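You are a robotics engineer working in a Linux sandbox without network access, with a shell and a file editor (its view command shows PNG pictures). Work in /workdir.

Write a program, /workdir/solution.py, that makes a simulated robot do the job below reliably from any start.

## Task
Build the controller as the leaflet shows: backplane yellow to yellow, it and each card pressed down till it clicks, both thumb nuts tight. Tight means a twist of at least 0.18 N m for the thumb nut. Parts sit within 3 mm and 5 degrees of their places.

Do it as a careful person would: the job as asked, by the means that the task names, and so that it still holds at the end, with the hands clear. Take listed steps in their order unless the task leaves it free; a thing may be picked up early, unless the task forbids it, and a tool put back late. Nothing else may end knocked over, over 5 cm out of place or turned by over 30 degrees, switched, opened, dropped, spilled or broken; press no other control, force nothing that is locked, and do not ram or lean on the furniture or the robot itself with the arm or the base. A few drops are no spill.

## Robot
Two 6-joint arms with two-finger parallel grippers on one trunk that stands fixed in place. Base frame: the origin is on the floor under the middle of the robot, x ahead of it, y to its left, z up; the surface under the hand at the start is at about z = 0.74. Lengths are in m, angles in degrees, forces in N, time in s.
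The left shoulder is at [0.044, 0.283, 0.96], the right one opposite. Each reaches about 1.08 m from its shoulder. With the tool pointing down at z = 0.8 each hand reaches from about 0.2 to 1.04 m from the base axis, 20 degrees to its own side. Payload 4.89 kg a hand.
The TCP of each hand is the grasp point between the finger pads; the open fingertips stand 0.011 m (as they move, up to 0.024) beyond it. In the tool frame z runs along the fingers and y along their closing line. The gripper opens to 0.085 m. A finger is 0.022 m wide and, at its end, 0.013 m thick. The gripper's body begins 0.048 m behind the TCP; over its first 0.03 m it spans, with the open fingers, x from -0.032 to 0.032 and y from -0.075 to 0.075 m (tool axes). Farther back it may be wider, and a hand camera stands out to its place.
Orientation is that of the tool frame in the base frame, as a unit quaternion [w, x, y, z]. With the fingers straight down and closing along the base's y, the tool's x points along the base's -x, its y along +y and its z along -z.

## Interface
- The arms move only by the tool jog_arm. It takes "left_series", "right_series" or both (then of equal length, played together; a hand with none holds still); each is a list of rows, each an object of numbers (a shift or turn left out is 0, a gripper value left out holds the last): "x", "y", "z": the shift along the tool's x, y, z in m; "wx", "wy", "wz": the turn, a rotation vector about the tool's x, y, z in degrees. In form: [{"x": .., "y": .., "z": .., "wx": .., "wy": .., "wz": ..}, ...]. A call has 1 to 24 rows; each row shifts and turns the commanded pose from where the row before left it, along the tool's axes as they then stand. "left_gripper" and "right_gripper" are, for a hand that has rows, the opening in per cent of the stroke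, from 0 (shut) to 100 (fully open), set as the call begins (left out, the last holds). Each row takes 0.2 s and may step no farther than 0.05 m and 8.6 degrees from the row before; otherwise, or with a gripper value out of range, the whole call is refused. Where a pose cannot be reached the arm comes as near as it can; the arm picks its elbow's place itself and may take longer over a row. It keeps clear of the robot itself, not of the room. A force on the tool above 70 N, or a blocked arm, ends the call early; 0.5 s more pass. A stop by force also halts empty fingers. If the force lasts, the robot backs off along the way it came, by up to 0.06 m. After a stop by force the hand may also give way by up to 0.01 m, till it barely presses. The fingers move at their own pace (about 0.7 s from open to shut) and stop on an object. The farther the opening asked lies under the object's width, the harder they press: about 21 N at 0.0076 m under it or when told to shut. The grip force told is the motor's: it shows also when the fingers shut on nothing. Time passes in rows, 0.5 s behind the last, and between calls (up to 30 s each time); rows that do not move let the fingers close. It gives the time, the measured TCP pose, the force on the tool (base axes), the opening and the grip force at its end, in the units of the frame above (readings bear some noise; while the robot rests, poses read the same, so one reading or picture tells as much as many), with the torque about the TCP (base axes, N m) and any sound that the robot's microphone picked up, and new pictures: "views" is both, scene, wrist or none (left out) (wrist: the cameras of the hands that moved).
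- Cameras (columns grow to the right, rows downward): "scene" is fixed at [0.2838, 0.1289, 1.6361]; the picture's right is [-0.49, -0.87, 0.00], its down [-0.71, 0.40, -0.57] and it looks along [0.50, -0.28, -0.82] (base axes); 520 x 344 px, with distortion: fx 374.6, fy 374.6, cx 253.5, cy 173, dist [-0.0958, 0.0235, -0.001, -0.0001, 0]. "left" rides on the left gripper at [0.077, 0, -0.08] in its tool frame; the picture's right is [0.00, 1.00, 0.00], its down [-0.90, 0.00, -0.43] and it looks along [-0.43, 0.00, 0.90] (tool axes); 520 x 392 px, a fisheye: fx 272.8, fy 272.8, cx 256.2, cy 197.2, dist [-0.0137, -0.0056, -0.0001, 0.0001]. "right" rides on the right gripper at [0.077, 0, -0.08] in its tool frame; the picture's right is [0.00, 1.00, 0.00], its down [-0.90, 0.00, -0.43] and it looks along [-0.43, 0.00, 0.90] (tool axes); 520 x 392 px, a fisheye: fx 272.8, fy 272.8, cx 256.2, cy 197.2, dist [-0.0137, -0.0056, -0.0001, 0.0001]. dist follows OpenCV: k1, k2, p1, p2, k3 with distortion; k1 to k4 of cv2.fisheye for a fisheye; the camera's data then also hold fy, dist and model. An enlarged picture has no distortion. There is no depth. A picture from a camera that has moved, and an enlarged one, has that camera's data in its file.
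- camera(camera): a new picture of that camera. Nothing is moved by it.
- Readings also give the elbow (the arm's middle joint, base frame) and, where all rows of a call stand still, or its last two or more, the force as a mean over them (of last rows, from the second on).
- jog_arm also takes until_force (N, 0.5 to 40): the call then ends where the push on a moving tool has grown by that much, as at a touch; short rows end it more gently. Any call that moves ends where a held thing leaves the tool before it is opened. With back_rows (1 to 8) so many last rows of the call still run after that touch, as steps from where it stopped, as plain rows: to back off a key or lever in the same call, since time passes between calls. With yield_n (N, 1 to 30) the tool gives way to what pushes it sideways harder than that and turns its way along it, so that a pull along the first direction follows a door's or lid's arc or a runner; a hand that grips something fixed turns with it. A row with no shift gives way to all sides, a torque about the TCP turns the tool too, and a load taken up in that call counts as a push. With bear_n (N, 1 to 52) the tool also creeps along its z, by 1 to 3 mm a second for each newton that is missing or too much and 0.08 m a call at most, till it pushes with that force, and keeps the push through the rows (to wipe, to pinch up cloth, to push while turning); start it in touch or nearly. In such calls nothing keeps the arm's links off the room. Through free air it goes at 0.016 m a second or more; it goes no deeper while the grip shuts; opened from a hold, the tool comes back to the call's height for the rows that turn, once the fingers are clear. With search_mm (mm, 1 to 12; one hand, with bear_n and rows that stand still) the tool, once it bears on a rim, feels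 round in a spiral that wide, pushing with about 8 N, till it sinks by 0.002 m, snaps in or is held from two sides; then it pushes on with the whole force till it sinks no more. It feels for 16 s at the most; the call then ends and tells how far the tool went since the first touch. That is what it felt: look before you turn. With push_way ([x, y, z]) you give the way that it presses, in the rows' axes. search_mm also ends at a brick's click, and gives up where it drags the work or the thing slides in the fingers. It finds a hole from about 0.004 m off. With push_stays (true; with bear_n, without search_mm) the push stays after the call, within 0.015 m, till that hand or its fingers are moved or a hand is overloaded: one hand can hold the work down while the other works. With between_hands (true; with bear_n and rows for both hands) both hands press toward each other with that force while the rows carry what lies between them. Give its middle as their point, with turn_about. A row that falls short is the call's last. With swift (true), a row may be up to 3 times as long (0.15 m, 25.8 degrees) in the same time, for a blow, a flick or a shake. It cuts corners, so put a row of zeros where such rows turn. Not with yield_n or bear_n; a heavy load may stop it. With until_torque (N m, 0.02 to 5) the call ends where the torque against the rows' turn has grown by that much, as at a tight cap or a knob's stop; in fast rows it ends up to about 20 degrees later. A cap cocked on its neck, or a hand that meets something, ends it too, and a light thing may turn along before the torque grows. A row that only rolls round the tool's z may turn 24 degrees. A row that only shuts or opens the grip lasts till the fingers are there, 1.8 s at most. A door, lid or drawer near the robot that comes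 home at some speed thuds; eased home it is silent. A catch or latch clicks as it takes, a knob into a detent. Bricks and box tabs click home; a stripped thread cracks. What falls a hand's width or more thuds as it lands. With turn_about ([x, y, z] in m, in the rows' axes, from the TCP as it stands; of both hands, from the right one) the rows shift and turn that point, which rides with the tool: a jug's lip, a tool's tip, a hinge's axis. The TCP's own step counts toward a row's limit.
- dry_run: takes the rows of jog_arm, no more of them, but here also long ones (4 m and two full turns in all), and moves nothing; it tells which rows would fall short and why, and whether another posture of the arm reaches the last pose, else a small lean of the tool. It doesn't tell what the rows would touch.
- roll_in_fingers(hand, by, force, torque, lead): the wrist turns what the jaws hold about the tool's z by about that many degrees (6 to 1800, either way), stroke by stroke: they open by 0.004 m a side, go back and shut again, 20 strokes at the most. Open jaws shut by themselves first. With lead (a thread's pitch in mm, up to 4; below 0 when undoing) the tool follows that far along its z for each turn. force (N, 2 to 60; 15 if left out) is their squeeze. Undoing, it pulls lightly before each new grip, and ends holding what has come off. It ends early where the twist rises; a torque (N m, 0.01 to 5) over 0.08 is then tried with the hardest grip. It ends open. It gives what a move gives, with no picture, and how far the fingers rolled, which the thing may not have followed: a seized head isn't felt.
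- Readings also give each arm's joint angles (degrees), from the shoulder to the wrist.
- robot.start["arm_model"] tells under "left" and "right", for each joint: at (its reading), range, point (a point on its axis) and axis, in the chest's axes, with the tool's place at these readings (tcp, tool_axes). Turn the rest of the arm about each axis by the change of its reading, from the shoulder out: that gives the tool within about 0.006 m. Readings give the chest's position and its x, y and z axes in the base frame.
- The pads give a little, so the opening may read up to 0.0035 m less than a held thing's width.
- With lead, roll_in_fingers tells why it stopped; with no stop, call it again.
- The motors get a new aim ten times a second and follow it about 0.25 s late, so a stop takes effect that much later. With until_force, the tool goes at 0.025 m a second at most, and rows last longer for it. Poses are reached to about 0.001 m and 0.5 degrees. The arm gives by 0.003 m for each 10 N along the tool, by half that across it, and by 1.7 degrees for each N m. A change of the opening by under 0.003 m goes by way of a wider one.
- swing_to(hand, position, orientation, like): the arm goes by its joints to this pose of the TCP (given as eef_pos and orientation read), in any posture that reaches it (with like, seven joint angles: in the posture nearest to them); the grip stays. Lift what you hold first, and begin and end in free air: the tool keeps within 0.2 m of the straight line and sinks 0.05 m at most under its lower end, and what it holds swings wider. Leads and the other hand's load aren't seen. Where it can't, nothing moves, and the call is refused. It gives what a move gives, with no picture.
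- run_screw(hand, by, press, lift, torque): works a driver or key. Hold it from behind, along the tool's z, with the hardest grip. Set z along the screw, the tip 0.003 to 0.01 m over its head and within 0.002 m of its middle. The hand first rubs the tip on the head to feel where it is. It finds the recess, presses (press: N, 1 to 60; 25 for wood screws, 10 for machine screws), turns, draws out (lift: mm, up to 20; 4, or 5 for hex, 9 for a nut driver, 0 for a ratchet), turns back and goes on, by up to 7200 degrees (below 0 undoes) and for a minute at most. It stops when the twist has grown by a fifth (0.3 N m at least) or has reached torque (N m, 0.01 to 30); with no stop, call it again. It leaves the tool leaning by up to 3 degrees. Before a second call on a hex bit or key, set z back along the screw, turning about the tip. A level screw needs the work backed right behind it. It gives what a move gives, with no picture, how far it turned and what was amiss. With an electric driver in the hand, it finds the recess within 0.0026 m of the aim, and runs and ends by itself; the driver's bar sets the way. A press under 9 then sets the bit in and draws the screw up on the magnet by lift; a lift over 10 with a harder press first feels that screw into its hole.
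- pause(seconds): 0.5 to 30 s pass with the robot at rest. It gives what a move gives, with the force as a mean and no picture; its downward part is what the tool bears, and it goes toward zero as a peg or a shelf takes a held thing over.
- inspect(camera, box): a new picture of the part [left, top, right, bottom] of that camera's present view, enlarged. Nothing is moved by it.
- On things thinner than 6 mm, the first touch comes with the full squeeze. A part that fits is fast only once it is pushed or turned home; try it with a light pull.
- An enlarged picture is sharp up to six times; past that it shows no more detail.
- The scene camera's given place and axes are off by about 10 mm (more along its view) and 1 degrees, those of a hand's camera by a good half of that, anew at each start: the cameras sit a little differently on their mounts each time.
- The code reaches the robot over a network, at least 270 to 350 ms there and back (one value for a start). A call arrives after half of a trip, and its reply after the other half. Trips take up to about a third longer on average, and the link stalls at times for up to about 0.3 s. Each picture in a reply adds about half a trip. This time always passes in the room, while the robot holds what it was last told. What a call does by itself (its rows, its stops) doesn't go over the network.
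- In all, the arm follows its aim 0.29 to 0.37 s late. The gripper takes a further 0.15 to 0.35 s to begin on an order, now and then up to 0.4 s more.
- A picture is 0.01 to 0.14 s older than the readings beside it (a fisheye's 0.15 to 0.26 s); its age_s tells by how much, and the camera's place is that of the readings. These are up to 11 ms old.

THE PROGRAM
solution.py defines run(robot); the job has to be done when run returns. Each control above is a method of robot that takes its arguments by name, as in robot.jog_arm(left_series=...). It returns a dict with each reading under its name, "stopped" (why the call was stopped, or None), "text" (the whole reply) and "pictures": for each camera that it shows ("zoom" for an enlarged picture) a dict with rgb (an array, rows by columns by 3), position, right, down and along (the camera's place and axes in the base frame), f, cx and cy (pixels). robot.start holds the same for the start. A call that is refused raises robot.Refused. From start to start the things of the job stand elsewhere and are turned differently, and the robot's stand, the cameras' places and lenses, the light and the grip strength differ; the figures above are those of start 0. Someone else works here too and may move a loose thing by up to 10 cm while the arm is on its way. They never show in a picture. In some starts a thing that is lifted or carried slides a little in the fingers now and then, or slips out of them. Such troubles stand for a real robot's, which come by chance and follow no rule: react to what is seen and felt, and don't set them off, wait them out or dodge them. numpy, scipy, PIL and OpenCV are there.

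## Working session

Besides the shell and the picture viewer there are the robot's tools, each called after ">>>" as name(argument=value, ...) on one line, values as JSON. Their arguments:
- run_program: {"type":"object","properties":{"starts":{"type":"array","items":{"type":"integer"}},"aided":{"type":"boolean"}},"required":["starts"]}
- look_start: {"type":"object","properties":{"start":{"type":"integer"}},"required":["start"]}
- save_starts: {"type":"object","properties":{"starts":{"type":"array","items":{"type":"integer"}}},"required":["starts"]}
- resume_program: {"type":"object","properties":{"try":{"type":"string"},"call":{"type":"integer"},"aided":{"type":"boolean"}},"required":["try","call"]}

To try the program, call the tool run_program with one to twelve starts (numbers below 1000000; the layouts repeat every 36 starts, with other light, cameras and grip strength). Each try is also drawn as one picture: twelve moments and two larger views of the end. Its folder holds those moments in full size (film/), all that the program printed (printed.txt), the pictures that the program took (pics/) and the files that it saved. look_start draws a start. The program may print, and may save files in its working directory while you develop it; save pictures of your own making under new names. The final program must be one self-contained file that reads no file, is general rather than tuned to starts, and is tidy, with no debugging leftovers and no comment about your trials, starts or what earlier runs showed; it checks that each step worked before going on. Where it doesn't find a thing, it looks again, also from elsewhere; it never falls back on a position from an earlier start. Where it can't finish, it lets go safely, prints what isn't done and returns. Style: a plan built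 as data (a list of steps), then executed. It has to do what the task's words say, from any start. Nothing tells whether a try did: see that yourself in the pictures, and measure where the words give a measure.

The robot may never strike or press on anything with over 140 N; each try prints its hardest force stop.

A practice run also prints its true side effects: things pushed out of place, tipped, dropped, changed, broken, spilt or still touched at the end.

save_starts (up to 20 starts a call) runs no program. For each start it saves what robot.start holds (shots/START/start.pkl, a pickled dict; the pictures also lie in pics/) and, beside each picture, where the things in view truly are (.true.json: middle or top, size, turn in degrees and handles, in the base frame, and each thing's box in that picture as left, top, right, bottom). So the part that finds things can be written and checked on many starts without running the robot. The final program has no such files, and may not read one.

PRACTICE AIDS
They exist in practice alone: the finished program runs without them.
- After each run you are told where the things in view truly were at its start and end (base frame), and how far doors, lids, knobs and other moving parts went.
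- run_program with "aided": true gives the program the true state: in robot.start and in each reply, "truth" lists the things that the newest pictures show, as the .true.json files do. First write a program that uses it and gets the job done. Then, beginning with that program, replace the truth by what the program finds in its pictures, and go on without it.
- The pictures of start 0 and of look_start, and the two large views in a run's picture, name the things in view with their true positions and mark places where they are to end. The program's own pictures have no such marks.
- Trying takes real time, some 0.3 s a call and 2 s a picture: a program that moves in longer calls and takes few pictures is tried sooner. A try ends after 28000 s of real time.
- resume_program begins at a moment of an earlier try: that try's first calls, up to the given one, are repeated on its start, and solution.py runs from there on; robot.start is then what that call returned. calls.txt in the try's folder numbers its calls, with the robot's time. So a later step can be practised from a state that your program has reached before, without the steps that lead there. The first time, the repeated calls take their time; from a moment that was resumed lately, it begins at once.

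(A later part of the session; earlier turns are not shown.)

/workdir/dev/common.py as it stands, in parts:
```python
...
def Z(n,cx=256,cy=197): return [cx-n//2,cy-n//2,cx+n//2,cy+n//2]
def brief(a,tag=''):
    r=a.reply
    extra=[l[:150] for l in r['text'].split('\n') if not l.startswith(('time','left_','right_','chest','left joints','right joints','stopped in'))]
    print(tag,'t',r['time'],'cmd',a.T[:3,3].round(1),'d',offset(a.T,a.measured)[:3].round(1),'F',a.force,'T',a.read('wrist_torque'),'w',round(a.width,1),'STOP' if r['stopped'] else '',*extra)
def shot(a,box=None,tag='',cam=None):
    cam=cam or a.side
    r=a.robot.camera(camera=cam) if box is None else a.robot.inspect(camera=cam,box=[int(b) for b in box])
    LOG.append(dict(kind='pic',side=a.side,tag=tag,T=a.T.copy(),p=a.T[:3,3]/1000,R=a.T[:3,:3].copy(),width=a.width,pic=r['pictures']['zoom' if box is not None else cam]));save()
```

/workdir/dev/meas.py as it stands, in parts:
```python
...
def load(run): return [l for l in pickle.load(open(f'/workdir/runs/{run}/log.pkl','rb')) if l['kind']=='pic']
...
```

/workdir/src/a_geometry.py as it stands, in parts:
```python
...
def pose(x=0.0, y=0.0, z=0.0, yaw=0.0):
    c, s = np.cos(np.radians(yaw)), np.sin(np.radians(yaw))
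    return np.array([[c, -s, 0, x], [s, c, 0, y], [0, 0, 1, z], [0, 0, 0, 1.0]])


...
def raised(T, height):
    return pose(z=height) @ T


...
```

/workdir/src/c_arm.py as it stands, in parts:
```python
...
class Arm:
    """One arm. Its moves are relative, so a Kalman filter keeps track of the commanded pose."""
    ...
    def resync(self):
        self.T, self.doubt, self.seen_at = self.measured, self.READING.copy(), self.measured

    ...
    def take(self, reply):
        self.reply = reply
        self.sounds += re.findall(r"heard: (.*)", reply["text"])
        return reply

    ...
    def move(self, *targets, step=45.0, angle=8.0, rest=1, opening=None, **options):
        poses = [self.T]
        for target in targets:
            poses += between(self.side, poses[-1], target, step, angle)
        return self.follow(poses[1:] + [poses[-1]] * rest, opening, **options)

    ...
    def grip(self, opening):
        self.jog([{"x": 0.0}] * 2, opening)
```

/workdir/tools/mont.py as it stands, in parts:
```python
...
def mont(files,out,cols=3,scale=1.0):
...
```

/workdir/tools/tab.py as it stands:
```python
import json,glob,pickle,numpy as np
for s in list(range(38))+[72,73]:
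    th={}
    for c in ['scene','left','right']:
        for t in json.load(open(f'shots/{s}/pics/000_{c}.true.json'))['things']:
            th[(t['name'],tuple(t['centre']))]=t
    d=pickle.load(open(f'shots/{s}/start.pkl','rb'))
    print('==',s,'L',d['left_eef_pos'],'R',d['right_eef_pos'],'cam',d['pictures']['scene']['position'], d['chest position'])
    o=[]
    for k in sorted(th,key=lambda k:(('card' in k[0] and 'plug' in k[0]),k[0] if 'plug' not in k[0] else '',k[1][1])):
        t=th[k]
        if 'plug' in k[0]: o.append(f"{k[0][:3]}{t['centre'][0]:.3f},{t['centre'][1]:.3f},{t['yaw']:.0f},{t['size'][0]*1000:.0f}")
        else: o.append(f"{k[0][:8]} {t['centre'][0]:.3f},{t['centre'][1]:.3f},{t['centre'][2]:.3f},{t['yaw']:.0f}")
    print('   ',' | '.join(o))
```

```bash
cd /workdir && cat dev/fit0.py dev/meas.py dev/lib0.py dev/common.py tools/build.py; cat solution.py | tail -60; tail -20 runs/017_start0/calls.txt
```

```text
"""offline edge fitter: measures part dimensions and the hand-eye error"""
import sys,pickle,numpy as np,cv2
sys.path.insert(0,'/workdir/dev')
from meas import *
def B(x0,x1,y0,y1,z0,z1): return [min(x0,x1),min(y0,y1),min(z0,z1),max(x0,x1),max(y0,y1),max(z0,z1)]
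EDG=[(i,i|b) for i in range(8) for b in (1,2,4) if not i&b]
BIT=np.array([[i&1,i>>1&1,i>>2&1] for i in range(8)])
def edges(boxes):
    b=np.asarray(boxes,float); c=np.where(BIT[None],b[:,None,3:],b[:,None,:3])
    return c[:,[e[0] for e in EDG]].reshape(-1,3),c[:,[e[1] for e in EDG]].reshape(-1,3)
def hidden(P,c,boxes,eps=0.15):
    d=c-P; d=np.where(abs(d)<1e-9,1e-9,d); h=np.zeros(len(P),bool)
    for b in np.asarray(boxes,float):
        t0=(b[:3]+eps-P)/d;t1=(b[3:]-eps-P)/d
        tn=np.minimum(t0,t1).max(1);tf=np.maximum(t0,t1).min(1)
        h|=(tn<tf)&(tf>0)&(tn<1)
    return h
def rv(v): return Rot.from_rotvec(v,degrees=True).as_matrix()
FING=[B(-13,13,41,60,-50,13),B(-13,13,-41,-60,-50,13),B(-32,32,-80,80,-120,-30)]
class Fit:
    def __init__(s,views,model,dims,pose,he=None,fixed=(),pose_sig=(5,5,0.01,0.001,0.001,3),src='cmd',sig=(1.,0.3)):
        s.V=views;s.model=model;s.names=list(dims);s.src=src
        n=len(views)
        s.x0=np.r_[np.zeros(7) if he is None else he,np.zeros(6),list(dims.values()),np.zeros(6*n)]
        s.sig=np.r_[([10]*3+[1.]*3+[0.02]) if he is None else [1e-4]*7,pose_sig,[1e-4 if k in fixed else 3 for k in dims],([sig[0]]*3+[sig[1]]*3)*n]
        s.x=s.x0.copy();s.pose=pose;s.nd=len(dims)
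        s.im=[cv2.GaussianBlur(np.sqrt(v['pic']['rgb'].astype(np.float32)+4)*16,(0,0),0.7) for v in views]
    def dims(s,x=None): return dict(zip(s.names,(s.x if x is None else x)[13:13+s.nd]))
    def tool(s,x,i):
        v=s.V[i]
        if s.src=='cmd': R,p=v['R'],v['p']*1000
        else:
            Rc,c=campose(v['pic']);R=Rc@CAMR.T;p=c*1000-R@CAMP*1000
        e=x[13+s.nd+6*i:][:6]
        R2=R@rv(e[3:]);p2=p+e[:3]
        Ro=Rz(s.pose[3])@rv(x[10:13]);po=np.array(s.pose[:3])*1000+x[7:10]
        return Ro.T@R2,Ro.T@(p2-po)
    def cam(s,x,i):
        R,p=s.tool(x,i)
        return R@CAMR@rv(x[3:6]),p+R@(CAMP*1000+CAMR@x[:3])
    def proj(s,x,i,P):
        R,c=s.cam(x,i);q=(P-c)@R;pic=s.V[i]['pic']
        return q[...,:2]/q[...,2:]*pic['f']*(1+x[6])+[pic['cx'],pic['cy']]
    def segs(s,L=10):
        A,Bq=edges(s.model(s.dims()));n=np.maximum(1,np.round(np.linalg.norm(Bq-A,axis=1)/L)).astype(int)
        e=np.repeat(np.arange(len(A)),n);k=np.concatenate([np.arange(m) for m in n])
        return e,(k+.5)/n[e],0.4/n[e]
    def match(s,rng):
        boxes=s.model(s.dims());A,Bq=edges(boxes);e,t,h=s.segs();s.M=[]
        u=np.linspace(-1,1,7)
        P=A[e][:,None]+(Bq-A)[e][:,None]*(t[:,None]+h[:,None]*u)[...,None]
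        for i in range(len(s.V)):
            R,c=s.cam(s.x,i);Rt,pt=s.tool(s.x,i)
            Q=P[:,::3].reshape(-1,3)
            vis=~(hidden(Q,c,boxes)|hidden((Q-pt)@Rt,(c-pt)@Rt,FING)).reshape(-1,3).any(1)
            uv=s.proj(s.x,i,P);d=uv[:,-1]-uv[:,0];ln=np.linalg.norm(d,axis=1)
            vis&=(ln>4)&(uv>rng+3).all((1,2))&(uv<517-rng).all((1,2))
            k=np.flatnonzero(vis);uv=uv[k];n=np.c_[-d[k,1],d[k,0]]/ln[k,None]
            o=np.arange(-rng-1,rng+1.01,0.5)
            g=(uv[:,:,None]+n[:,None,None]*o[:,None]).astype(np.float32)
            pr=cv2.remap(s.im[i],g[...,0].reshape(len(k),-1),g[...,1].reshape(len(k),-1),cv2.INTER_LINEAR).reshape(len(k),7,len(o),3).mean(1)
            G=np.linalg.norm(pr[:,2:]-pr[:,:-2],axis=2);o=o[1:-1]
            pk=(G[:,1:-1]>=G[:,:-2])&(G[:,1:-1]>G[:,2:])&(G[:,1:-1]>4)
            sc=pk*np.sqrt(G[:,1:-1])*np.exp(-.5*(o[1:-1]/(rng*.5))**2)
            j=sc.argmax(1);r=np.arange(len(k));ok=sc[r,j]>0
            a,b,c_=G[r,j],G[r,j+1],G[r,j+2]
            off=o[j+1]+0.25*(a-c_)/np.minimum(a-2*b+c_,-1e-6)
            s.M.append((e[k][ok],t[k][ok],n[ok],(uv[:,3]+n*off[:,None])[ok],np.minimum(1,b[ok]/15)))
    def res(s,x,only=None):
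        A,Bq=edges(s.model(s.dims(x)));out=[]
        for i,(e,t,n,q,w) in enumerate(s.M):
            if only is not None and i!=only: out.append(s.r0[i]);continue
            out.append(((s.proj(x,i,A[e]+(Bq-A)[e]*t[:,None])-q)*n).sum(1))
        return out
    def solve(s,sched):
        for rng in sched:
            s.match(rng);w0=np.concatenate([m[4] for m in s.M])
            s.r0=s.res(s.x);r=np.concatenate(s.r0);J=np.zeros((len(r),len(s.x)))
            for j in range(len(s.x)):
                if s.sig[j]<=1e-3: continue
                x=s.x.copy();h=1e-4;x[j]+=h
                J[:,j]=(np.concatenate(s.res(x,(j-13-s.nd)//6 if j>=13+s.nd else None))-r)/h
            dx=np.zeros(len(s.x))
            for it in range(6):
                w=w0/(1+((r+J@dx)/(rng*.2))**2)/1.5**2
                H=J.T@(J*w[:,None])+np.diag(1/s.sig**2)
                dx=np.linalg.solve(H,-J.T@(w*r)-(s.x-s.x0)/s.sig**2)
            s.x+=dx;s.sd=np.sqrt(np.diag(np.linalg.inv(H)))
        r=np.concatenate(s.res(s.x));print('n',len(r),'med',np.median(abs(r)).round(2))
    def report(s):
        np.set_printoptions(suppress=True,precision=2,linewidth=150)
        print('he',s.x[:6],'f',s.x[6].round(4),'sd',s.sd[:7]);print('pose',s.x[7:13])
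        print({k:round(float(v),1) for k,v in s.dims().items()})
    def draw(s,i,scale=1):
        im=cv2.resize(s.V[i]['pic']['rgb'][:,:,::-1],None,fx=scale,fy=scale,interpolation=cv2.INTER_CUBIC).copy()
        boxes=s.model(s.dims());A,Bq=edges(boxes);e,t,h=s.segs(1.5);P=A[e]+(Bq-A)[e]*t[:,None]
        P=P[~hidden(P,s.cam(s.x,i)[1],boxes)]
        for u in (s.proj(s.x,i,P)+.5)*scale-.5:
            if 0<=u[0]<im.shape[1]-1 and 0<=u[1]<im.shape[0]-1: im[int(u[1]+.5),int(u[0]+.5)]=(255,0,255)
        return im
import sys,pickle,numpy as np,cv2
sys.path.insert(0,'/workdir/dev')
from lib0 import *
def load(run): return [l for l in pickle.load(open(f'/workdir/runs/{run}/log.pkl','rb')) if l['kind']=='pic']
def campose(pic):
    R=np.array([pic['right'],pic['down'],pic['along']]).T
    return Rot.from_matrix(R).as_matrix(),np.array(pic['position'])
def ray(pic,uv):
    R,c=campose(pic); d=R@np.array([(uv[0]-pic['cx'])/pic['f'],(uv[1]-pic['cy'])/pic['f'],1]); return c,d/np.linalg.norm(d)
def tri(obs):
    A=np.zeros((3,3));b=np.zeros(3)
    for pic,uv in obs:
        c,d=ray(pic,uv);M=np.eye(3)-np.outer(d,d);A+=M;b+=M@c
    return np.linalg.solve(A,b)
def obj(p,o,yaw): return (Rz(-yaw)@(p-np.array(o))*1000).round(1)
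import numpy as np, pickle, os
from scipy.spatial.transform import Rotation as Rot
def q2R(q): return Rot.from_quat([q[1],q[2],q[3],q[0]]).as_matrix()
def Rz(d): return Rot.from_euler('z',d,degrees=True).as_matrix()
def Ry(d): return Rot.from_euler('y',d,degrees=True).as_matrix()
def Rx(d): return Rot.from_euler('x',d,degrees=True).as_matrix()
DOWN=np.diag([-1.,1,-1])
def down(yaw): return Rz(yaw)@DOWN
CAMP=np.array([0.077,0,-0.08])
s_,c_=0.43,0.9028
CAMR=np.array([[0,1,0],[-c_,0,-s_],[-s_,0,c_]]).T
CAMR=Rot.from_matrix(CAMR).as_matrix()
LOG=[]
def save():
    pickle.dump(LOG,open('log.pkl','wb'))
class Arm:
    def __init__(s,robot,side):
        s.r=robot;s.side=side;s.last=robot.start
        s.p=np.array(robot.start[side+'_eef_pos']);s.R=q2R(robot.start[side+'_orientation'])
    def rows(s,p,R,step=0.045,ang=8.0,n=None):
        d=np.asarray(p)-s.p; w=Rot.from_matrix(s.R.T@R).as_rotvec(degrees=True)
        n=n or max(1,int(np.ceil(max(np.linalg.norm(d)/step,np.linalg.norm(w)/ang))))
        out=[];Rc=s.R.copy();dR=Rot.from_rotvec(w/n,degrees=True).as_matrix()
        for i in range(n):
            t=Rc.T@d/n
            out.append(dict(x=float(t[0]),y=float(t[1]),z=float(t[2]),wx=float(w[0]/n),wy=float(w[1]/n),wz=float(w[2]/n)))
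            Rc=Rc@dR
        return out
    def jog(s,rows,grip=None,**kw):
        a={s.side+'_series':rows}
        if grip is not None:a[s.side+'_gripper']=float(grip)
        r=s.r.jog_arm(**a,**kw);s.last=r
        return r
    def go(s,p=None,R=None,step=0.045,ang=8.0,grip=None,still=0,**kw):
        p=s.p if p is None else np.asarray(p,float);R=s.R if R is None else R
        rows=s.rows(p,R,step,ang)+[dict(x=0)]*still
        while rows:
            r=s.jog(rows[:24],grip,**kw);rows=rows[24:]
            if r['stopped']:
                print('stopped',r['stopped']);s.sync();break
        else:
            s.p=p.copy();s.R=R.copy()
        LOG.append(dict(kind='go',side=s.side,p=s.p.copy(),R=s.R.copy(),r={k:v for k,v in r.items() if k!='pictures'}))
        return r
    def sync(s):
        s.p=s.pos();s.R=q2R(s.last[s.side+'_orientation'])
    def pos(s): return np.array(s.last[s.side+'_eef_pos'])
    def get(s,k): return s.last[s.side+'_'+k]
    def look(s,target,dist,yaw,pitch=0):
        """camera axis through the target; pitch 0 = camera looks straight down"""
        R=down(yaw)@Ry(25.47-pitch)
        ax=R@CAMR[:,2]
        return s.go(np.asarray(target)-ax*dist-R@CAMP,R,still=1)
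    def shot(s,box=None,cam=None,tag=''):
        cam=cam or s.side
        r=s.r.camera(camera=cam) if box is None else s.r.inspect(camera=cam,box=[int(b) for b in box])
        pic=r['pictures']['zoom' if box is not None else cam]
        LOG.append(dict(kind='pic',side=s.side,cam=cam,box=box,tag=tag,p=s.p.copy(),R=s.R.copy(),pic=pic,truth=r.get('truth'),r={k:v for k,v in s.last.items() if k!='pictures'}))
        return pic
def thing(robot,name):
    return [t for t in robot.start['truth']['things'] if t['name']==name] if isinstance(robot.start['truth'],dict) else [t for t in robot.start['truth'] if t['name']==name]

def split(R,ref):
    """R = swing * down(yaw), yaw unwrapped near ref"""
    z=R[:,2]; ax=np.cross([0,0,-1.],z); n=np.linalg.norm(ax)
    sw=ax/n*np.arctan2(n,-z[2]) if n>1e-9 else np.zeros(3)
    Q=Rot.from_rotvec(-sw).as_matrix()@R@DOWN
    yaw=np.degrees(np.arctan2(Q[1,0],Q[0,0]))
    return sw,(yaw-ref+180)%360-180+ref
def azim(side,p):
    b=np.array([0.06,0.42 if side=='left' else -0.42]); d=np.asarray(p[:2])-b
    return np.degrees(np.arctan2(d[1],d[0])+(1 if side=='left' else -1)*np.arcsin(0.134/np.linalg.norm(d)))
def rows(s,p,R,step=0.045,ang=8.0,n=None):
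    p=np.asarray(p,float)
    s0,y0=split(s.R,azim(s.side,s.p)); s1,y1=split(R,azim(s.side,p))
    A=np.hypot(np.degrees(np.linalg.norm(s1-s0)),y1-y0)*1.05
    n=n or max(1,int(np.ceil(max(np.linalg.norm(p-s.p)/step,A/ang))))
    out=[];Rc=s.R
    for i in range(1,n+1):
        Rn=Rot.from_rotvec(s0+(s1-s0)*i/n).as_matrix()@down(y0+(y1-y0)*i/n)
        t=Rc.T@(p-s.p)/n; w=Rot.from_matrix(Rc.T@Rn).as_rotvec(degrees=True)
        out.append(dict(x=float(t[0]),y=float(t[1]),z=float(t[2]),wx=float(w[0]),wy=float(w[1]),wz=float(w[2])))
        Rc=Rn
    return out
Arm.rows=rows
_jog=Arm.jog
def jog(s,*a,**k):
    r=_jog(s,*a,**k)
    if 'out of reach' in r['text']:
        print('REACH',[l for l in r['text'].split('\n') if 'out of reach' in l]); r['stopped']=r['stopped'] or 'reach'
    return r
Arm.jog=jog
def Z(n,cx=256,cy=197): return [cx-n//2,cy-n//2,cx+n//2,cy+n//2]
def brief(a,tag=''):
    r=a.last;s=a.side
    extra=[l for l in r['text'].split('\n') if not l.startswith(('time','left_','right_','chest','left joints','right joints'))]
    print(tag,'t',r['time'],'p',r[s+'_eef_pos'],'F',r[s+'_ft_force'],'T',r[s+'_wrist_torque'],'w',r[s+'_width'],r[s+'_finger_force'],r['stopped'],extra)
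import pickle
LOG=[]
def save(): pickle.dump(LOG,open('log.pkl','wb'))
def Z(n,cx=256,cy=197): return [cx-n//2,cy-n//2,cx+n//2,cy+n//2]
def brief(a,tag=''):
    r=a.reply
    extra=[l[:150] for l in r['text'].split('\n') if not l.startswith(('time','left_','right_','chest','left joints','right joints','stopped in'))]
    print(tag,'t',r['time'],'cmd',a.T[:3,3].round(1),'d',offset(a.T,a.measured)[:3].round(1),'F',a.force,'T',a.read('wrist_torque'),'w',round(a.width,1),'STOP' if r['stopped'] else '',*extra)
def shot(a,box=None,tag='',cam=None):
    cam=cam or a.side
    r=a.robot.camera(camera=cam) if box is None else a.robot.inspect(camera=cam,box=[int(b) for b in box])
    LOG.append(dict(kind='pic',side=a.side,tag=tag,T=a.T.copy(),p=a.T[:3,3]/1000,R=a.T[:3,:3].copy(),width=a.width,pic=r['pictures']['zoom' if box is not None else cam]));save()
import sys,glob
parts=sorted(glob.glob('/workdir/src/*.py'))
extra=sys.argv[1:]
if extra: parts=[p for p in parts if not p.endswith('z_run.py')]
open('/workdir/solution.py','w').write((''.join(open(p).read() for p in parts+extra)).rstrip()+'\n')
                row = int(re.search(r"row (\d+)", stop).group(1))
                self.stop_between(track[max(0, row - 3)], track[row])
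                return False
            if stop or "out of reach" in reply["text"]:
                self.resync()
                raise Trouble(f"the {self.side} arm was held up ({stop or 'out of reach'})")
            self.advance(track[-1])
        self.correct()
        return True

    def stop_between(self, A, B):
        way = offset(A, B)
        length = norm(way[:3])
        if length < 0.1:
            return self.resync()
        line = np.r_[way[:3] / length, 0, 0, 0]
        self.advance(nudged(A, way * (offset(A, self.measured) @ line) / length))
        self.doubt += np.outer(line, line) * 1.0

    def move(self, *targets, step=45.0, angle=8.0, rest=1, opening=None, **options):
        poses = [self.T]
        for target in targets:
            poses += between(self.side, poses[-1], target, step, angle)
        return self.follow(poses[1:] + [poses[-1]] * rest, opening, **options)

    def feel(self, target, force, step=4.0):
        """Moves slowly toward the target. Tells whether it met something on the way."""
        return not self.move(target, step=step, angle=2.0, rest=0, until_force=force)

    def grip(self, opening):
        self.jog([{"x": 0.0}] * 2, opening)


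import pickle
LOG=[]
def save(): pickle.dump(LOG,open('log.pkl','wb'))
def Z(n,cx=256,cy=197): return [cx-n//2,cy-n//2,cx+n//2,cy+n//2]
def brief(a,tag=''):
    r=a.reply
    extra=[l[:150] for l in r['text'].split('\n') if not l.startswith(('time','left_','right_','chest','left joints','right joints','stopped in'))]
    print(tag,'t',r['time'],'cmd',a.T[:3,3].round(1),'d',offset(a.T,a.measured)[:3].round(1),'F',a.force,'T',a.read('wrist_torque'),'w',round(a.width,1),'STOP' if r['stopped'] else '',*extra)
def shot(a,box=None,tag='',cam=None):
    cam=cam or a.side
    r=a.robot.camera(camera=cam) if box is None else a.robot.inspect(camera=cam,box=[int(b) for b in box])
    LOG.append(dict(kind='pic',side=a.side,tag=tag,T=a.T.copy(),p=a.T[:3,3]/1000,R=a.T[:3,:3].copy(),width=a.width,pic=r['pictures']['zoom' if box is not None else cam]));save()
def run(robot):
    C=pose(713,-150.5,740,119)
    (x,y),s=(907,66),124
    L=Arm(robot,'left')
    nut=pose(x,y,740+1.5+23.6,0)@DOWN
    L.move(pose(600,200,1000)@DOWN);L.move(pose(850,80,920)@DOWN,opening=45);L.move(pose(895,70,830)@DOWN);L.move(raised(nut,25));L.feel(nut,5);L.grip(0);brief(L,'shut');L.move(raised(nut,25));L.move(pose(895,70,830)@DOWN);L.move(pose(850,80,920)@DOWN)
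    S=pose(*apply(C,[s,0,118+23.6-1.5]),0)@DOWN
    L.move(raised(S,40));L.move(raised(S,6));shot(L,Z(300),'nut')
    print(L.feel(raised(S,-6),4,step=1.5));brief(L,'on stud')
    L.jog([{'x':0.}]*3,bear_n=5);brief(L,'bear')
    for k in range(3):
        r=L.take(robot.roll_in_fingers(hand='left',by=1800,lead=1.0,torque=0.3));brief(L,'roll');print([l for l in r['text'].split('\n') if not l.startswith(('left_','right_'))], {k:v for k,v in r.items() if not k.startswith(('left_','right_','text'))})
        if r['stopped'] or 'twist' in r['text']:break
    L.resync();shot(L,Z(300),'nut')
    L.move(raised(L.T,80))
223 400.7 s jog_arm
224 403.4 s jog_arm
225 406.1 s jog_arm
226 407.8 s jog_arm
227 409.2 s jog_arm
228 411.6 s jog_arm
229 413.3 s jog_arm
230 414.6 s jog_arm
231 416.0 s jog_arm
232 417.7 s jog_arm
233 420.1 s jog_arm
234 421.5 s jog_arm
235 421.8 s inspect
236 423.6 s jog_arm
237 425.2 s jog_arm
238 490.1 s roll_in_fingers
239 552.3 s roll_in_fingers
240 622.9 s roll_in_fingers
241 623.2 s inspect
242 625.0 s jog_arm
```

```bash
cd /workdir && cat runs/017_start0/printed.txt | cut -c1-900 | tail -12; python3 tools/tab.py | head -12; ls v
```

```text
shut t 413.3 cmd [907.3  66.  765.1] d [ 0.9 -0.2 -0.3] F [-0.3  0.5  1.3] T [ 0.01 -0.03  0.01] w 26.6 
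True
on stud t 423.6 cmd [652.9 -42.  883.7] d [ 0.4  0.3 -0. ] F [-0.9  0.2 -0.1] T [0.01 0.03 0.01] w 26.6 STOP
bear t 425.2 cmd [652.9 -42.  883.7] d [ 0.4  0.3 -0. ] F [-1.8  0.3  6.3] T [ 0.08  0.04 -0.01] w 26.6 
roll t 490.1 cmd [652.9 -42.  883.7] d [-1.1 -0.8 -2.8] F [-0.7  0.1 -0.4] T [0.   0.01 0.01] w 40.3  fingers rolled: 1080.0 strokes: 7
['time: 490.1', 'chest position: [0.0006, 0.0007, 0.9609]', 'chest axes: [[1.0, 0.0, 0.0], [0.0, 1.0, 0.0], [0.0, 0.0, 1.0]]', 'fingers rolled: 1080.0', 'strokes: 7'] {'stopped': None, 'time': 490.1, 'chest position': [0.0006, 0.0007, 0.9609], 'chest axes': [[1.0, 0.0, 0.0], [0.0, 1.0, 0.0], [0.0, 0.0, 1.0]], 'fingers rolled': 1080.0, 'strokes': 7, 'pictures': {}}
roll t 552.3 cmd [652.9 -42.  883.7] d [ 0.2  0.1 -3.7] F [ 0.7 -0.9  0.2] T [ 0.03 -0.02  0.  ] w 40.3  fingers rolled: 900.0 strokes: 6
['time: 552.3', 'chest position: [0.0006, 0.0007, 0.9609]', 'chest axes: [[1.0, 0.0, 0.0], [0.0, 1.0, 0.0], [0.0, 0.0, 1.0]]', 'fingers rolled: 900.0', 'strokes: 6'] {'stopped': None, 'time': 552.3, 'chest position': [0.0006, 0.0007, 0.9609], 'chest axes': [[1.0, 0.0, 0.0], [0.0, 1.0, 0.0], [0.0, 0.0, 1.0]], 'fingers rolled': 900.0, 'strokes': 6, 'pictures': {}}
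roll t 622.9 cmd [652.9 -42.  883.7] d [-1.2  0.2 -5.1] F [-0.6  0.6  0.1] T [0.01 0.01 0.01] w 39.9  fingers rolled: 900.0 strokes: 6
['time: 622.9', 'chest position: [0.0006, 0.0007, 0.9609]', 'chest axes: [[1.0, 0.0, 0.0], [0.0, 1.0, 0.0], [0.0, 0.0, 1.0]]', 'fingers rolled: 900.0', 'strokes: 6'] {'stopped': None, 'time': 622.9, 'chest position': [0.0006, 0.0007, 0.9609], 'chest axes': [[1.0, 0.0, 0.0], [0.0, 1.0, 0.0], [0.0, 0.0, 1.0]], 'fingers rolled': 900.0, 'strokes': 6, 'pictures': {}}
== 0 L [0.5983, 0.225, 1.1002] R [0.6593, -0.3113, 1.0468] cam [0.2838 0.1289 1.6361] [0.0006, 0.0007, 0.9609]
    air filt 0.860,-0.355,0.792,-90 | backplan 0.705,-0.486,0.746,-53 | card cag 0.712,-0.150,0.799,119 | fan cass 0.860,-0.405,0.792,-90 | retainin 0.885,-0.136,0.745,103 | thumb nu 0.907,0.066,0.747,131 | thumb nu 0.994,0.095,0.747,-70 | whi0.740,0.064,-90,12 | gre0.740,0.098,-90,12 | red0.740,0.129,-90,18 | yel0.740,0.164,-90,17 | gre0.740,0.200,-90,12 | blu0.740,0.234,-90,12
== 1 L [0.6662, 0.3406, 1.0412] R [0.6159, -0.2393, 1.0269] cam [0.6754 0.5958 1.5245] [0.0, 0.0009, 0.9607]
    air filt 0.910,-0.355,0.792,-90 | backplan 0.797,-0.515,0.746,153 | card cag 0.762,-0.164,0.799,-80 | fan cass 0.910,-0.405,0.792,-90 | retainin 0.935,-0.029,0.745,-87 | thumb nu 1.009,0.116,0.747,30 | thumb nu 0.947,0.183,0.747,-48 | whi0.790,0.064,-90,12 | gre0.790,0.098,-90,12 | red0.790,0.129,-90,18 | yel0.790,0.164,-90,17 | gre0.790,0.200,-90,12 | blu0.790,0.234,-90,12
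== 2 L [0.5852, 0.3663, 0.9951] R [0.5404, -0.1457, 1.0926] cam [0.5446 0.4947 1.6313] [-0.0005, -0.0004, 0.9597]
    air filt 0.960,-0.305,0.792,-90 | backplan 0.850,-0.498,0.746,-86 | card cag 0.923,-0.123,0.799,163 | fan cass 0.960,-0.355,0.792,-90 | retainin 0.729,-0.056,0.745,91 | thumb nu 0.944,0.054,0.747,-31 | thumb nu 0.753,0.265,0.747,88 | whi0.840,0.114,-90,12 | gre0.840,0.148,-90,12 | red0.840,0.179,-90,18 | yel0.840,0.214,-90,17 | gre0.840,0.250,-90,12 | blu0.840,0.284,-90,12
== 3 L [0.653, 0.2485, 1.0826] R [0.5169, -0.3246, 1.1014] cam [0.68   0.4477 1.5723] [-0.0004, -0.0001, 0.9604]
    air filt 0.910,-0.455,0.792,-90 | backplan 0.758,-0.489,0.746,-81 | card cag 0.894,-0.214,0.799,-93 | fan cass 0.910,-0.505,0.792,-90 | retainin 0.741,-0.222,0.745,107 | thumb nu 0.905,0.122,0.747,-175 | thumb nu 0.933,0.196,0.747,-121 | whi0.790,-0.036,-90,12 | gre0.790,-0.002,-90,12 | red0.790,0.029,-90,18 | yel0.790,0.064,-90,17 | gre0.790,0.100,-90,12 | blu0.790,0.134,-90,12
== 4 L [0.5261, 0.1944, 1.0919] R [0.5892, -0.351, 1.0328] cam [0.5409 0.6679 1.8463] [-0.0001, -0.0009, 0.9602]
    air filt 0.860,-0.405,0.792,-90 | backplan 0.683,-0.544,0.746,-31 | card cag 0.698,-0.233,0.799,98 | fan cass 0.860,-0.455,0.792,-90 | retainin 0.860,-0.141,0.745,-114 | thumb nu 1.006,-0.242,0.747,142 | thumb nu 1.009,-0.069,0.747,-154 | whi0.740,0.014,-90,12 | gre0.740,0.048,-90,12 | red0.740,0.079,-90,18 | yel0.740,0.114,-90,17 | gre0.740,0.150,-90,12 | blu0.740,0.184,-90,12
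== 5 L [0.5338, 0.1712, 1.0522] R [0.6365, -0.3784, 1.091] cam [0.5305 0.5692 1.4768] [0.0007, -0.0003, 0.96]
    air filt 0.860,-0.355,0.792,-90 | backplan 0.697,-0.446,0.746,-64 | card cag 0.726,-0.148,0.799,-102 | fan cass 0.860,-0.405,0.792,-90 | retainin 0.893,-0.100,0.745,96 | thumb nu 0.901,-0.279,0.747,177 | thumb nu 0.939,0.246,0.747,-172 | whi0.740,0.064,-90,12 | gre0.740,0.098,-90,12 | red0.740,0.129,-90,18 | yel0.740,0.164,-90,17 | gre0.740,0.200,-90,12 | blu0.740,0.234,-90,12
a.png
b.pngTraceback (most recent call last):
  File "/workdir/tools/tab.py", line 14, in <module>
    print('   ',' | '.join(o))
    ~~~~~^^^^^^^^^^^^^^^^^^^^^
BrokenPipeError: [Errno 32] Broken pipe
```

View /workdir/start0/pics/000_scene.png

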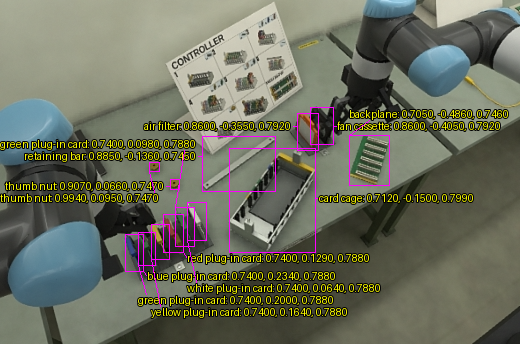

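```bash
cd /workdir && cat > /tmp/e3.py <<'EOF'
def run(robot):
    L=Arm(robot,'left')
    for k in range(3):
        r=L.take(robot.roll_in_fingers(hand='left',by=720,lead=1.0,torque=0.3));brief(L,'roll');print({k:v for k,v in r.items() if not k.startswith(('left_','right_','text','chest'))})
        if r['stopped'] or 'twist' in r['text']:break
    L.resync();shot(L,Z(300),'nut')
    L.move(raised(L.T,80))
EOF
python3 tools/build.py dev/common.py /tmp/e3.py
```

```text
(no output)
```

>>> resume_program(try="017_start0", call=241)

```text
start 0: the program crashed; ended at 617 s after 0 calls; force stops 0; side effects: none; picture: runs/018_start0/film.png
truly, at the start (base frame, m): card cage middle [0.712, -0.15, 0.799], turned 119.0 degrees; fan cassette middle [0.86, -0.405, 0.792], turned -90.0 degrees; air filter middle [0.86, -0.355, 0.792], turned -90.0 degrees; retaining bar middle [0.885, -0.136, 0.745], turned 103.0 degrees; backplane middle [0.705, -0.486, 0.746], turned -53.0 degrees; red plug-in card middle [0.74, 0.129, 0.788], turned -90.0 degrees; blue plug-in card middle [0.74, 0.234, 0.788], turned -90.0 degrees; white plug-in card middle [0.74, 0.064, 0.788], turned -90.0 degrees; green plug-in card middle [0.74, 0.2, 0.788], turned -90.0 degrees; green plug-in card middle [0.74, 0.098, 0.788], turned -90.0 degrees; yellow plug-in card middle [0.74, 0.164, 0.788], turned -90.0 degrees; thumb nut middle [0.907, 0.066, 0.747], turned 131.0 degrees; thumb nut middle [0.994, 0.095, 0.747], turned -70.0 degrees
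truly, at the end (base frame, m): card cage middle [0.712, -0.149, 0.799], turned 119.0 degrees; fan cassette middle [0.675, -0.081, 0.795], turned 119.0 degrees; air filter middle [0.662, -0.059, 0.795], turned 119.0 degrees; retaining bar middle [0.713, -0.15, 0.847], turned 119.0 degrees; backplane middle [0.726, -0.174, 0.757], turned 119.0 degrees; red plug-in card middle [0.758, -0.233, 0.799], turned 119.0 degrees; blue plug-in card middle [0.74, 0.234, 0.788], turned -90.0 degrees; white plug-in card middle [0.74, 0.064, 0.788], turned -90.0 degrees; green plug-in card middle [0.74, 0.2, 0.788], turned -90.0 degrees; green plug-in card middle [0.74, 0.098, 0.788], turned -90.0 degrees; yellow plug-in card middle [0.74, 0.164, 0.788], turned -90.0 degrees; thumb nut middle [0.652, -0.041, 0.859], turned -75.0 degrees; thumb nut middle [0.994, 0.095, 0.747], turned -70.0 degrees
Traceback (most recent call last):
  File "solution.py", line 282, in run
    L=Arm(robot,'left')
  File "solution.py", line 174, in __init__
    self.resync()
    ~~~~~~~~~~~^^
  File "solution.py", line 195, in resync
    self.T, self.doubt, self.seen_at = self.measured, self.READING.copy(), self.measured
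                                       ^^^^^^^^^^^^^
  File "solution.py", line 181, in measured
    w, x, y, z = self.read("orientation")
                 ~~~~~~~~~^^^^^^^^^^^^^^^
  File "solution.py", line 177, in read
    return np.array(self.reply[f"{self.side}_{name}"], float)
                    ~~~~~~~~~~^^^^^^^^^^^^^^^^^^^^^^^
KeyError: 'left_orientation'
```

```bash
cd /workdir && cat > /tmp/e3.py <<'EOF'
def run(robot):
    robot.start=robot.pause(seconds=0.5)
    L=Arm(robot,'left')
    for k in range(3):
        r=L.take(robot.roll_in_fingers(hand='left',by=720,lead=1.0,torque=0.3));brief(L,'roll');print({k:v for k,v in r.items() if not k.startswith(('left_','right_','text','chest'))})
        if r['stopped'] or 'twist' in r['text']:break
    L.resync();shot(L,Z(300),'nut')
    L.grip(0)
    L.move(pose(-35,65,0)@L.T,step=4);brief(L,'drag')
    L.grip(40)
    L.move(raised(L.T,80))
EOF
python3 tools/build.py dev/common.py /tmp/e3.py
```

```text
(no output)
```

>>> resume_program(try="017_start0", call=241)

```text
start 0: the program ran to its end; ended at 671 s after 7 calls; force stops 0; side effects: none; picture: runs/019_start0/film.png
truly, at the start (base frame, m): card cage middle [0.712, -0.15, 0.799], turned 119.0 degrees; fan cassette middle [0.86, -0.405, 0.792], turned -90.0 degrees; air filter middle [0.86, -0.355, 0.792], turned -90.0 degrees; retaining bar middle [0.885, -0.136, 0.745], turned 103.0 degrees; backplane middle [0.705, -0.486, 0.746], turned -53.0 degrees; red plug-in card middle [0.74, 0.129, 0.788], turned -90.0 degrees; blue plug-in card middle [0.74, 0.234, 0.788], turned -90.0 degrees; white plug-in card middle [0.74, 0.064, 0.788], turned -90.0 degrees; green plug-in card middle [0.74, 0.2, 0.788], turned -90.0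 degrees; green plug-in card middle [0.74, 0.098, 0.788], turned -90.0 degrees; yellow plug-in card middle [0.74, 0.164, 0.788], turned -90.0 degrees; thumb nut middle [0.907, 0.066, 0.747], turned 131.0 degrees; thumb nut middle [0.994, 0.095, 0.747], turned -70.0 degrees
truly, at the end (base frame, m): card cage middle [0.676, -0.088, 0.799], turned 118.0 degrees; fan cassette middle [0.639, -0.02, 0.795], turned 118.0 degrees; air filter middle [0.627, 0.003, 0.795], turned 118.0 degrees; retaining bar middle [0.676, -0.089, 0.847], turned 118.0 degrees; backplane middle [0.689, -0.113, 0.757], turned 118.0 degrees; red plug-in card middle [0.721, -0.172, 0.799], turned 118.0 degrees; blue plug-in card middle [0.74, 0.234, 0.788], turned -90.0 degrees; white plug-in card middle [0.74, 0.064, 0.788], turned -90.0 degrees; green plug-in card middle [0.74, 0.2, 0.788], turned -90.0 degrees; green plug-in card middle [0.74, 0.098, 0.788], turned -90.0 degrees; yellow plug-in card middle [0.74, 0.164, 0.788], turned -90.0 degrees; thumb nut middle [0.617, 0.021, 0.859], turned -82.0 degrees; thumb nut middle [0.994, 0.095, 0.747], turned -70.0 degrees
roll t 659.6 cmd [651.6 -41.1 878.9] d [ 0.9 -0.5 -2. ] F [0.2 0.  1.1] T [0.01 0.01 0.01] w 40.4 STOP fingers rolled: 245.0 strokes: 5 stopped: the twist at the wrist rose to the torque asked for
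{'stopped': 'the twist at the wrist rose to the torque asked for', 'time': 659.6, 'fingers rolled': 245.0, 'strokes': 5, 'pictures': {}}
drag t 667.0 cmd [617.5  23.4 876.9] d [-0.1  0.8 -0.5] F [ 3.  -5.3 -0.5] T [-0.01 -0.06  0.03] w 26.4
```

```bash
cd /workdir
cat tools/mont.py tools/logpics.py; ls shots/3 shots/3/pics; python3 tools/mont.py v/a.png 4 0.9 $(for i in 1 2 3 4 5 6; do echo shots/$i/pics/*left.png shots/$i/pics/*right.png; done)
```

```text
import sys,cv2,numpy as np
def mont(files,out,cols=3,scale=1.0):
    ims=[cv2.imread(f) if isinstance(f,str) else f for f in files]
    if scale!=1: ims=[cv2.resize(i,None,fx=scale,fy=scale,interpolation=cv2.INTER_AREA if scale<1 else cv2.INTER_CUBIC) for i in ims]
    h=max(i.shape[0] for i in ims); w=max(i.shape[1] for i in ims)
    rows=(len(ims)+cols-1)//cols
    M=np.zeros((rows*h,cols*w,3),np.uint8)
    for k,i in enumerate(ims):
        M[k//cols*h:k//cols*h+i.shape[0],k%cols*w:k%cols*w+i.shape[1]]=i
    cv2.imwrite(out,M)
if __name__=='__main__':
    mont(sys.argv[4:],sys.argv[1],int(sys.argv[2]),float(sys.argv[3]))
import sys,pickle,cv2
sys.path.insert(0,'/workdir/tools')
from mont import mont
L=pickle.load(open(sys.argv[1]+'/log.pkl','rb'))
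P=[l for l in L if l['kind']=='pic']
idx=[int(a) for a in sys.argv[5:]] or range(len(P))
ims=[]
for i in idx:
    im=P[i]['pic']['rgb'][:,:,::-1].copy(); cv2.putText(im,str(i)+' '+P[i]['tag'],(4,16),0,0.5,(0,255,255),1); ims.append(im)
mont(ims,sys.argv[2],int(sys.argv[3]),float(sys.argv[4]))
print(len(P))
shots/3:
pics
start.pkl

shots/3/pics:
000_left.json
000_left.png
000_left.true.json
000_right.json
000_right.png
000_right.true.json
000_scene.json
000_scene.png
000_scene.true.json
```

View /workdir/v/a.png

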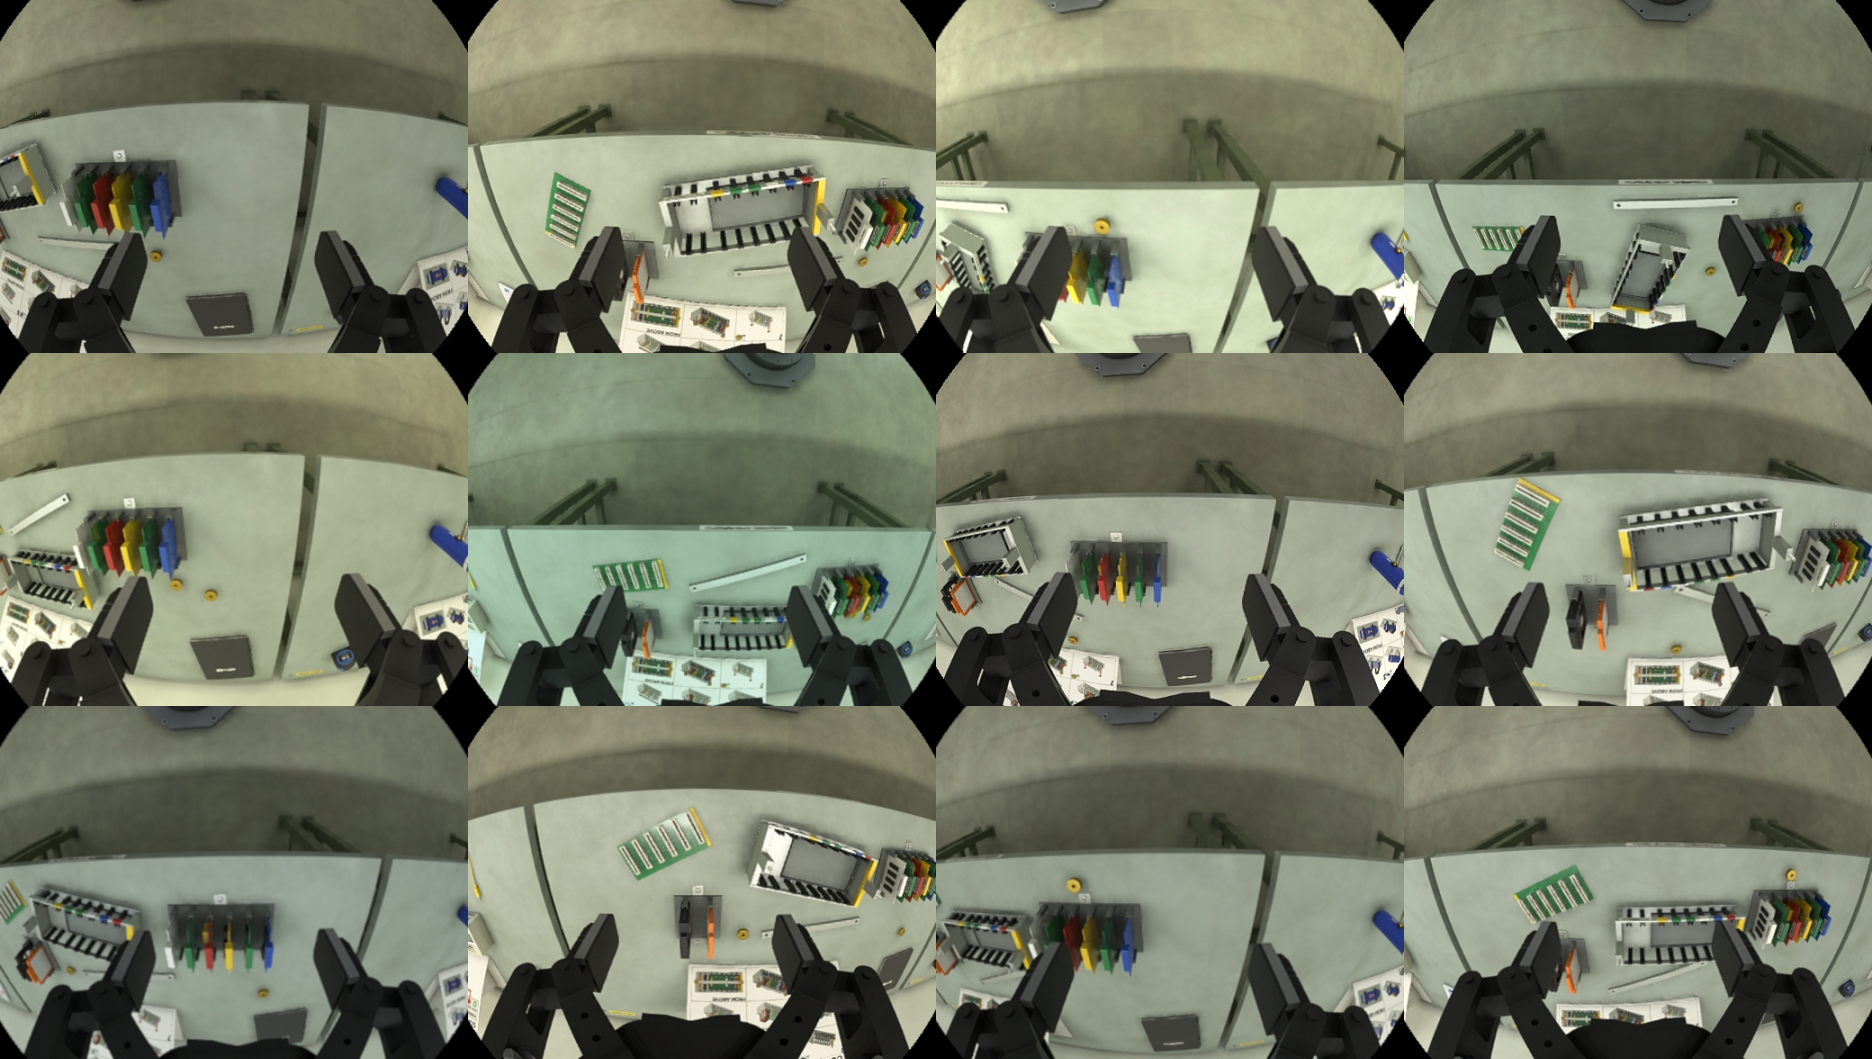

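```bash
cd /workdir && for r in 009 010 012 013 016 017; do python3 - <<EOF
import pickle,glob
for f in glob.glob('runs/${r}_*/log.pkl'):
    L=[l for l in pickle.load(open(f,'rb')) if l['kind']=='pic']; print(f,[(i,l['tag'],round(l['pic']['f'])) for i,l in enumerate(L)])
EOF
done; python3 - <<'EOF'
import pickle
L=[l for l in pickle.load(open('/workdir/runs/016_start0/log.pkl','rb')) if l['kind']=='pic']
print({k:(v if k!='rgb' else v.shape) for k,v in L[0]['pic'].items()})
s=pickle.load(open('/workdir/shots/3/start.pkl','rb'))
print({k:(v if k!='rgb' else v.shape) for k,v in s['pictures']['left'].items()})
EOF
```

```text
runs/009_start0/log.pkl [(0, 'w15', 642), (1, 'w55', 642), (2, 'w15b', 642), (3, 'w15b', 642), (4, 'bp', 367), (5, 'bp', 367), (6, 'bp', 312), (7, 'bp', 312), (8, 'bp', 312), (9, 'bp', 312)]
runs/010_start0/log.pkl [(0, 'pre', 456)]
runs/012_start0/log.pkl [(0, 'pre', 456), (1, 'held', 367), (2, 'done', 456)]
runs/013_start0/log.pkl [(0, '', 367)]
runs/016_start0/log.pkl [(0, 'held', 367), (1, 'held', 367), (2, 'bar', 273), (3, 'bar', 367)]
runs/017_start0/log.pkl [(0, 'nut', 367), (1, 'nut', 367)]
{'position': array([ 0.7095, -0.0335,  0.9935]), 'right': array([ 0.4859, -0.874 ,  0.0022]), 'down': array([-0.7888, -0.4376,  0.4316]), 'along': array([-0.3763, -0.2115, -0.9021]), 'f': 367.3, 'cx': 260.3, 'cy': 260.3, 'age_s': 0.246, 'rgb': (520, 520, 3)}
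{'position': array([0.5755, 0.2482, 1.1613]), 'right': array([1.6e-03, 1.0e+00, 2.0e-04]), 'down': array([ 0.9032, -0.0016,  0.4291]), 'along': array([ 4.291e-01, -5.000e-04, -9.032e-01]), 'f': 272.8, 'cx': 256.2, 'cy': 197.2, 'fy': 272.8, 'dist': array([-0.0137, -0.0056, -0.0001,  0.0001]), 'model': 'fisheye', 'age_s': 0.236, 'rgb': (392, 520, 3)}
```

```bash
cd /workdir && python3 - <<'EOF'
import pickle,sys
sys.path.insert(0,'tools')
from mont import mont
ims=[]
for r,idx in (('009',[4,6]),('012',[0,1,2]),('016',[0,1,2,3]),('017',[0,1])):
    L=[l for l in pickle.load(open(f'runs/{r}_start0/log.pkl','rb')) if l['kind']=='pic']
    ims+=[L[i]['pic']['rgb'][:,:,::-1].copy() for i in idx]
mont(ims,'v/a.png',4,0.9)
EOF
```

```text
(no output)
```

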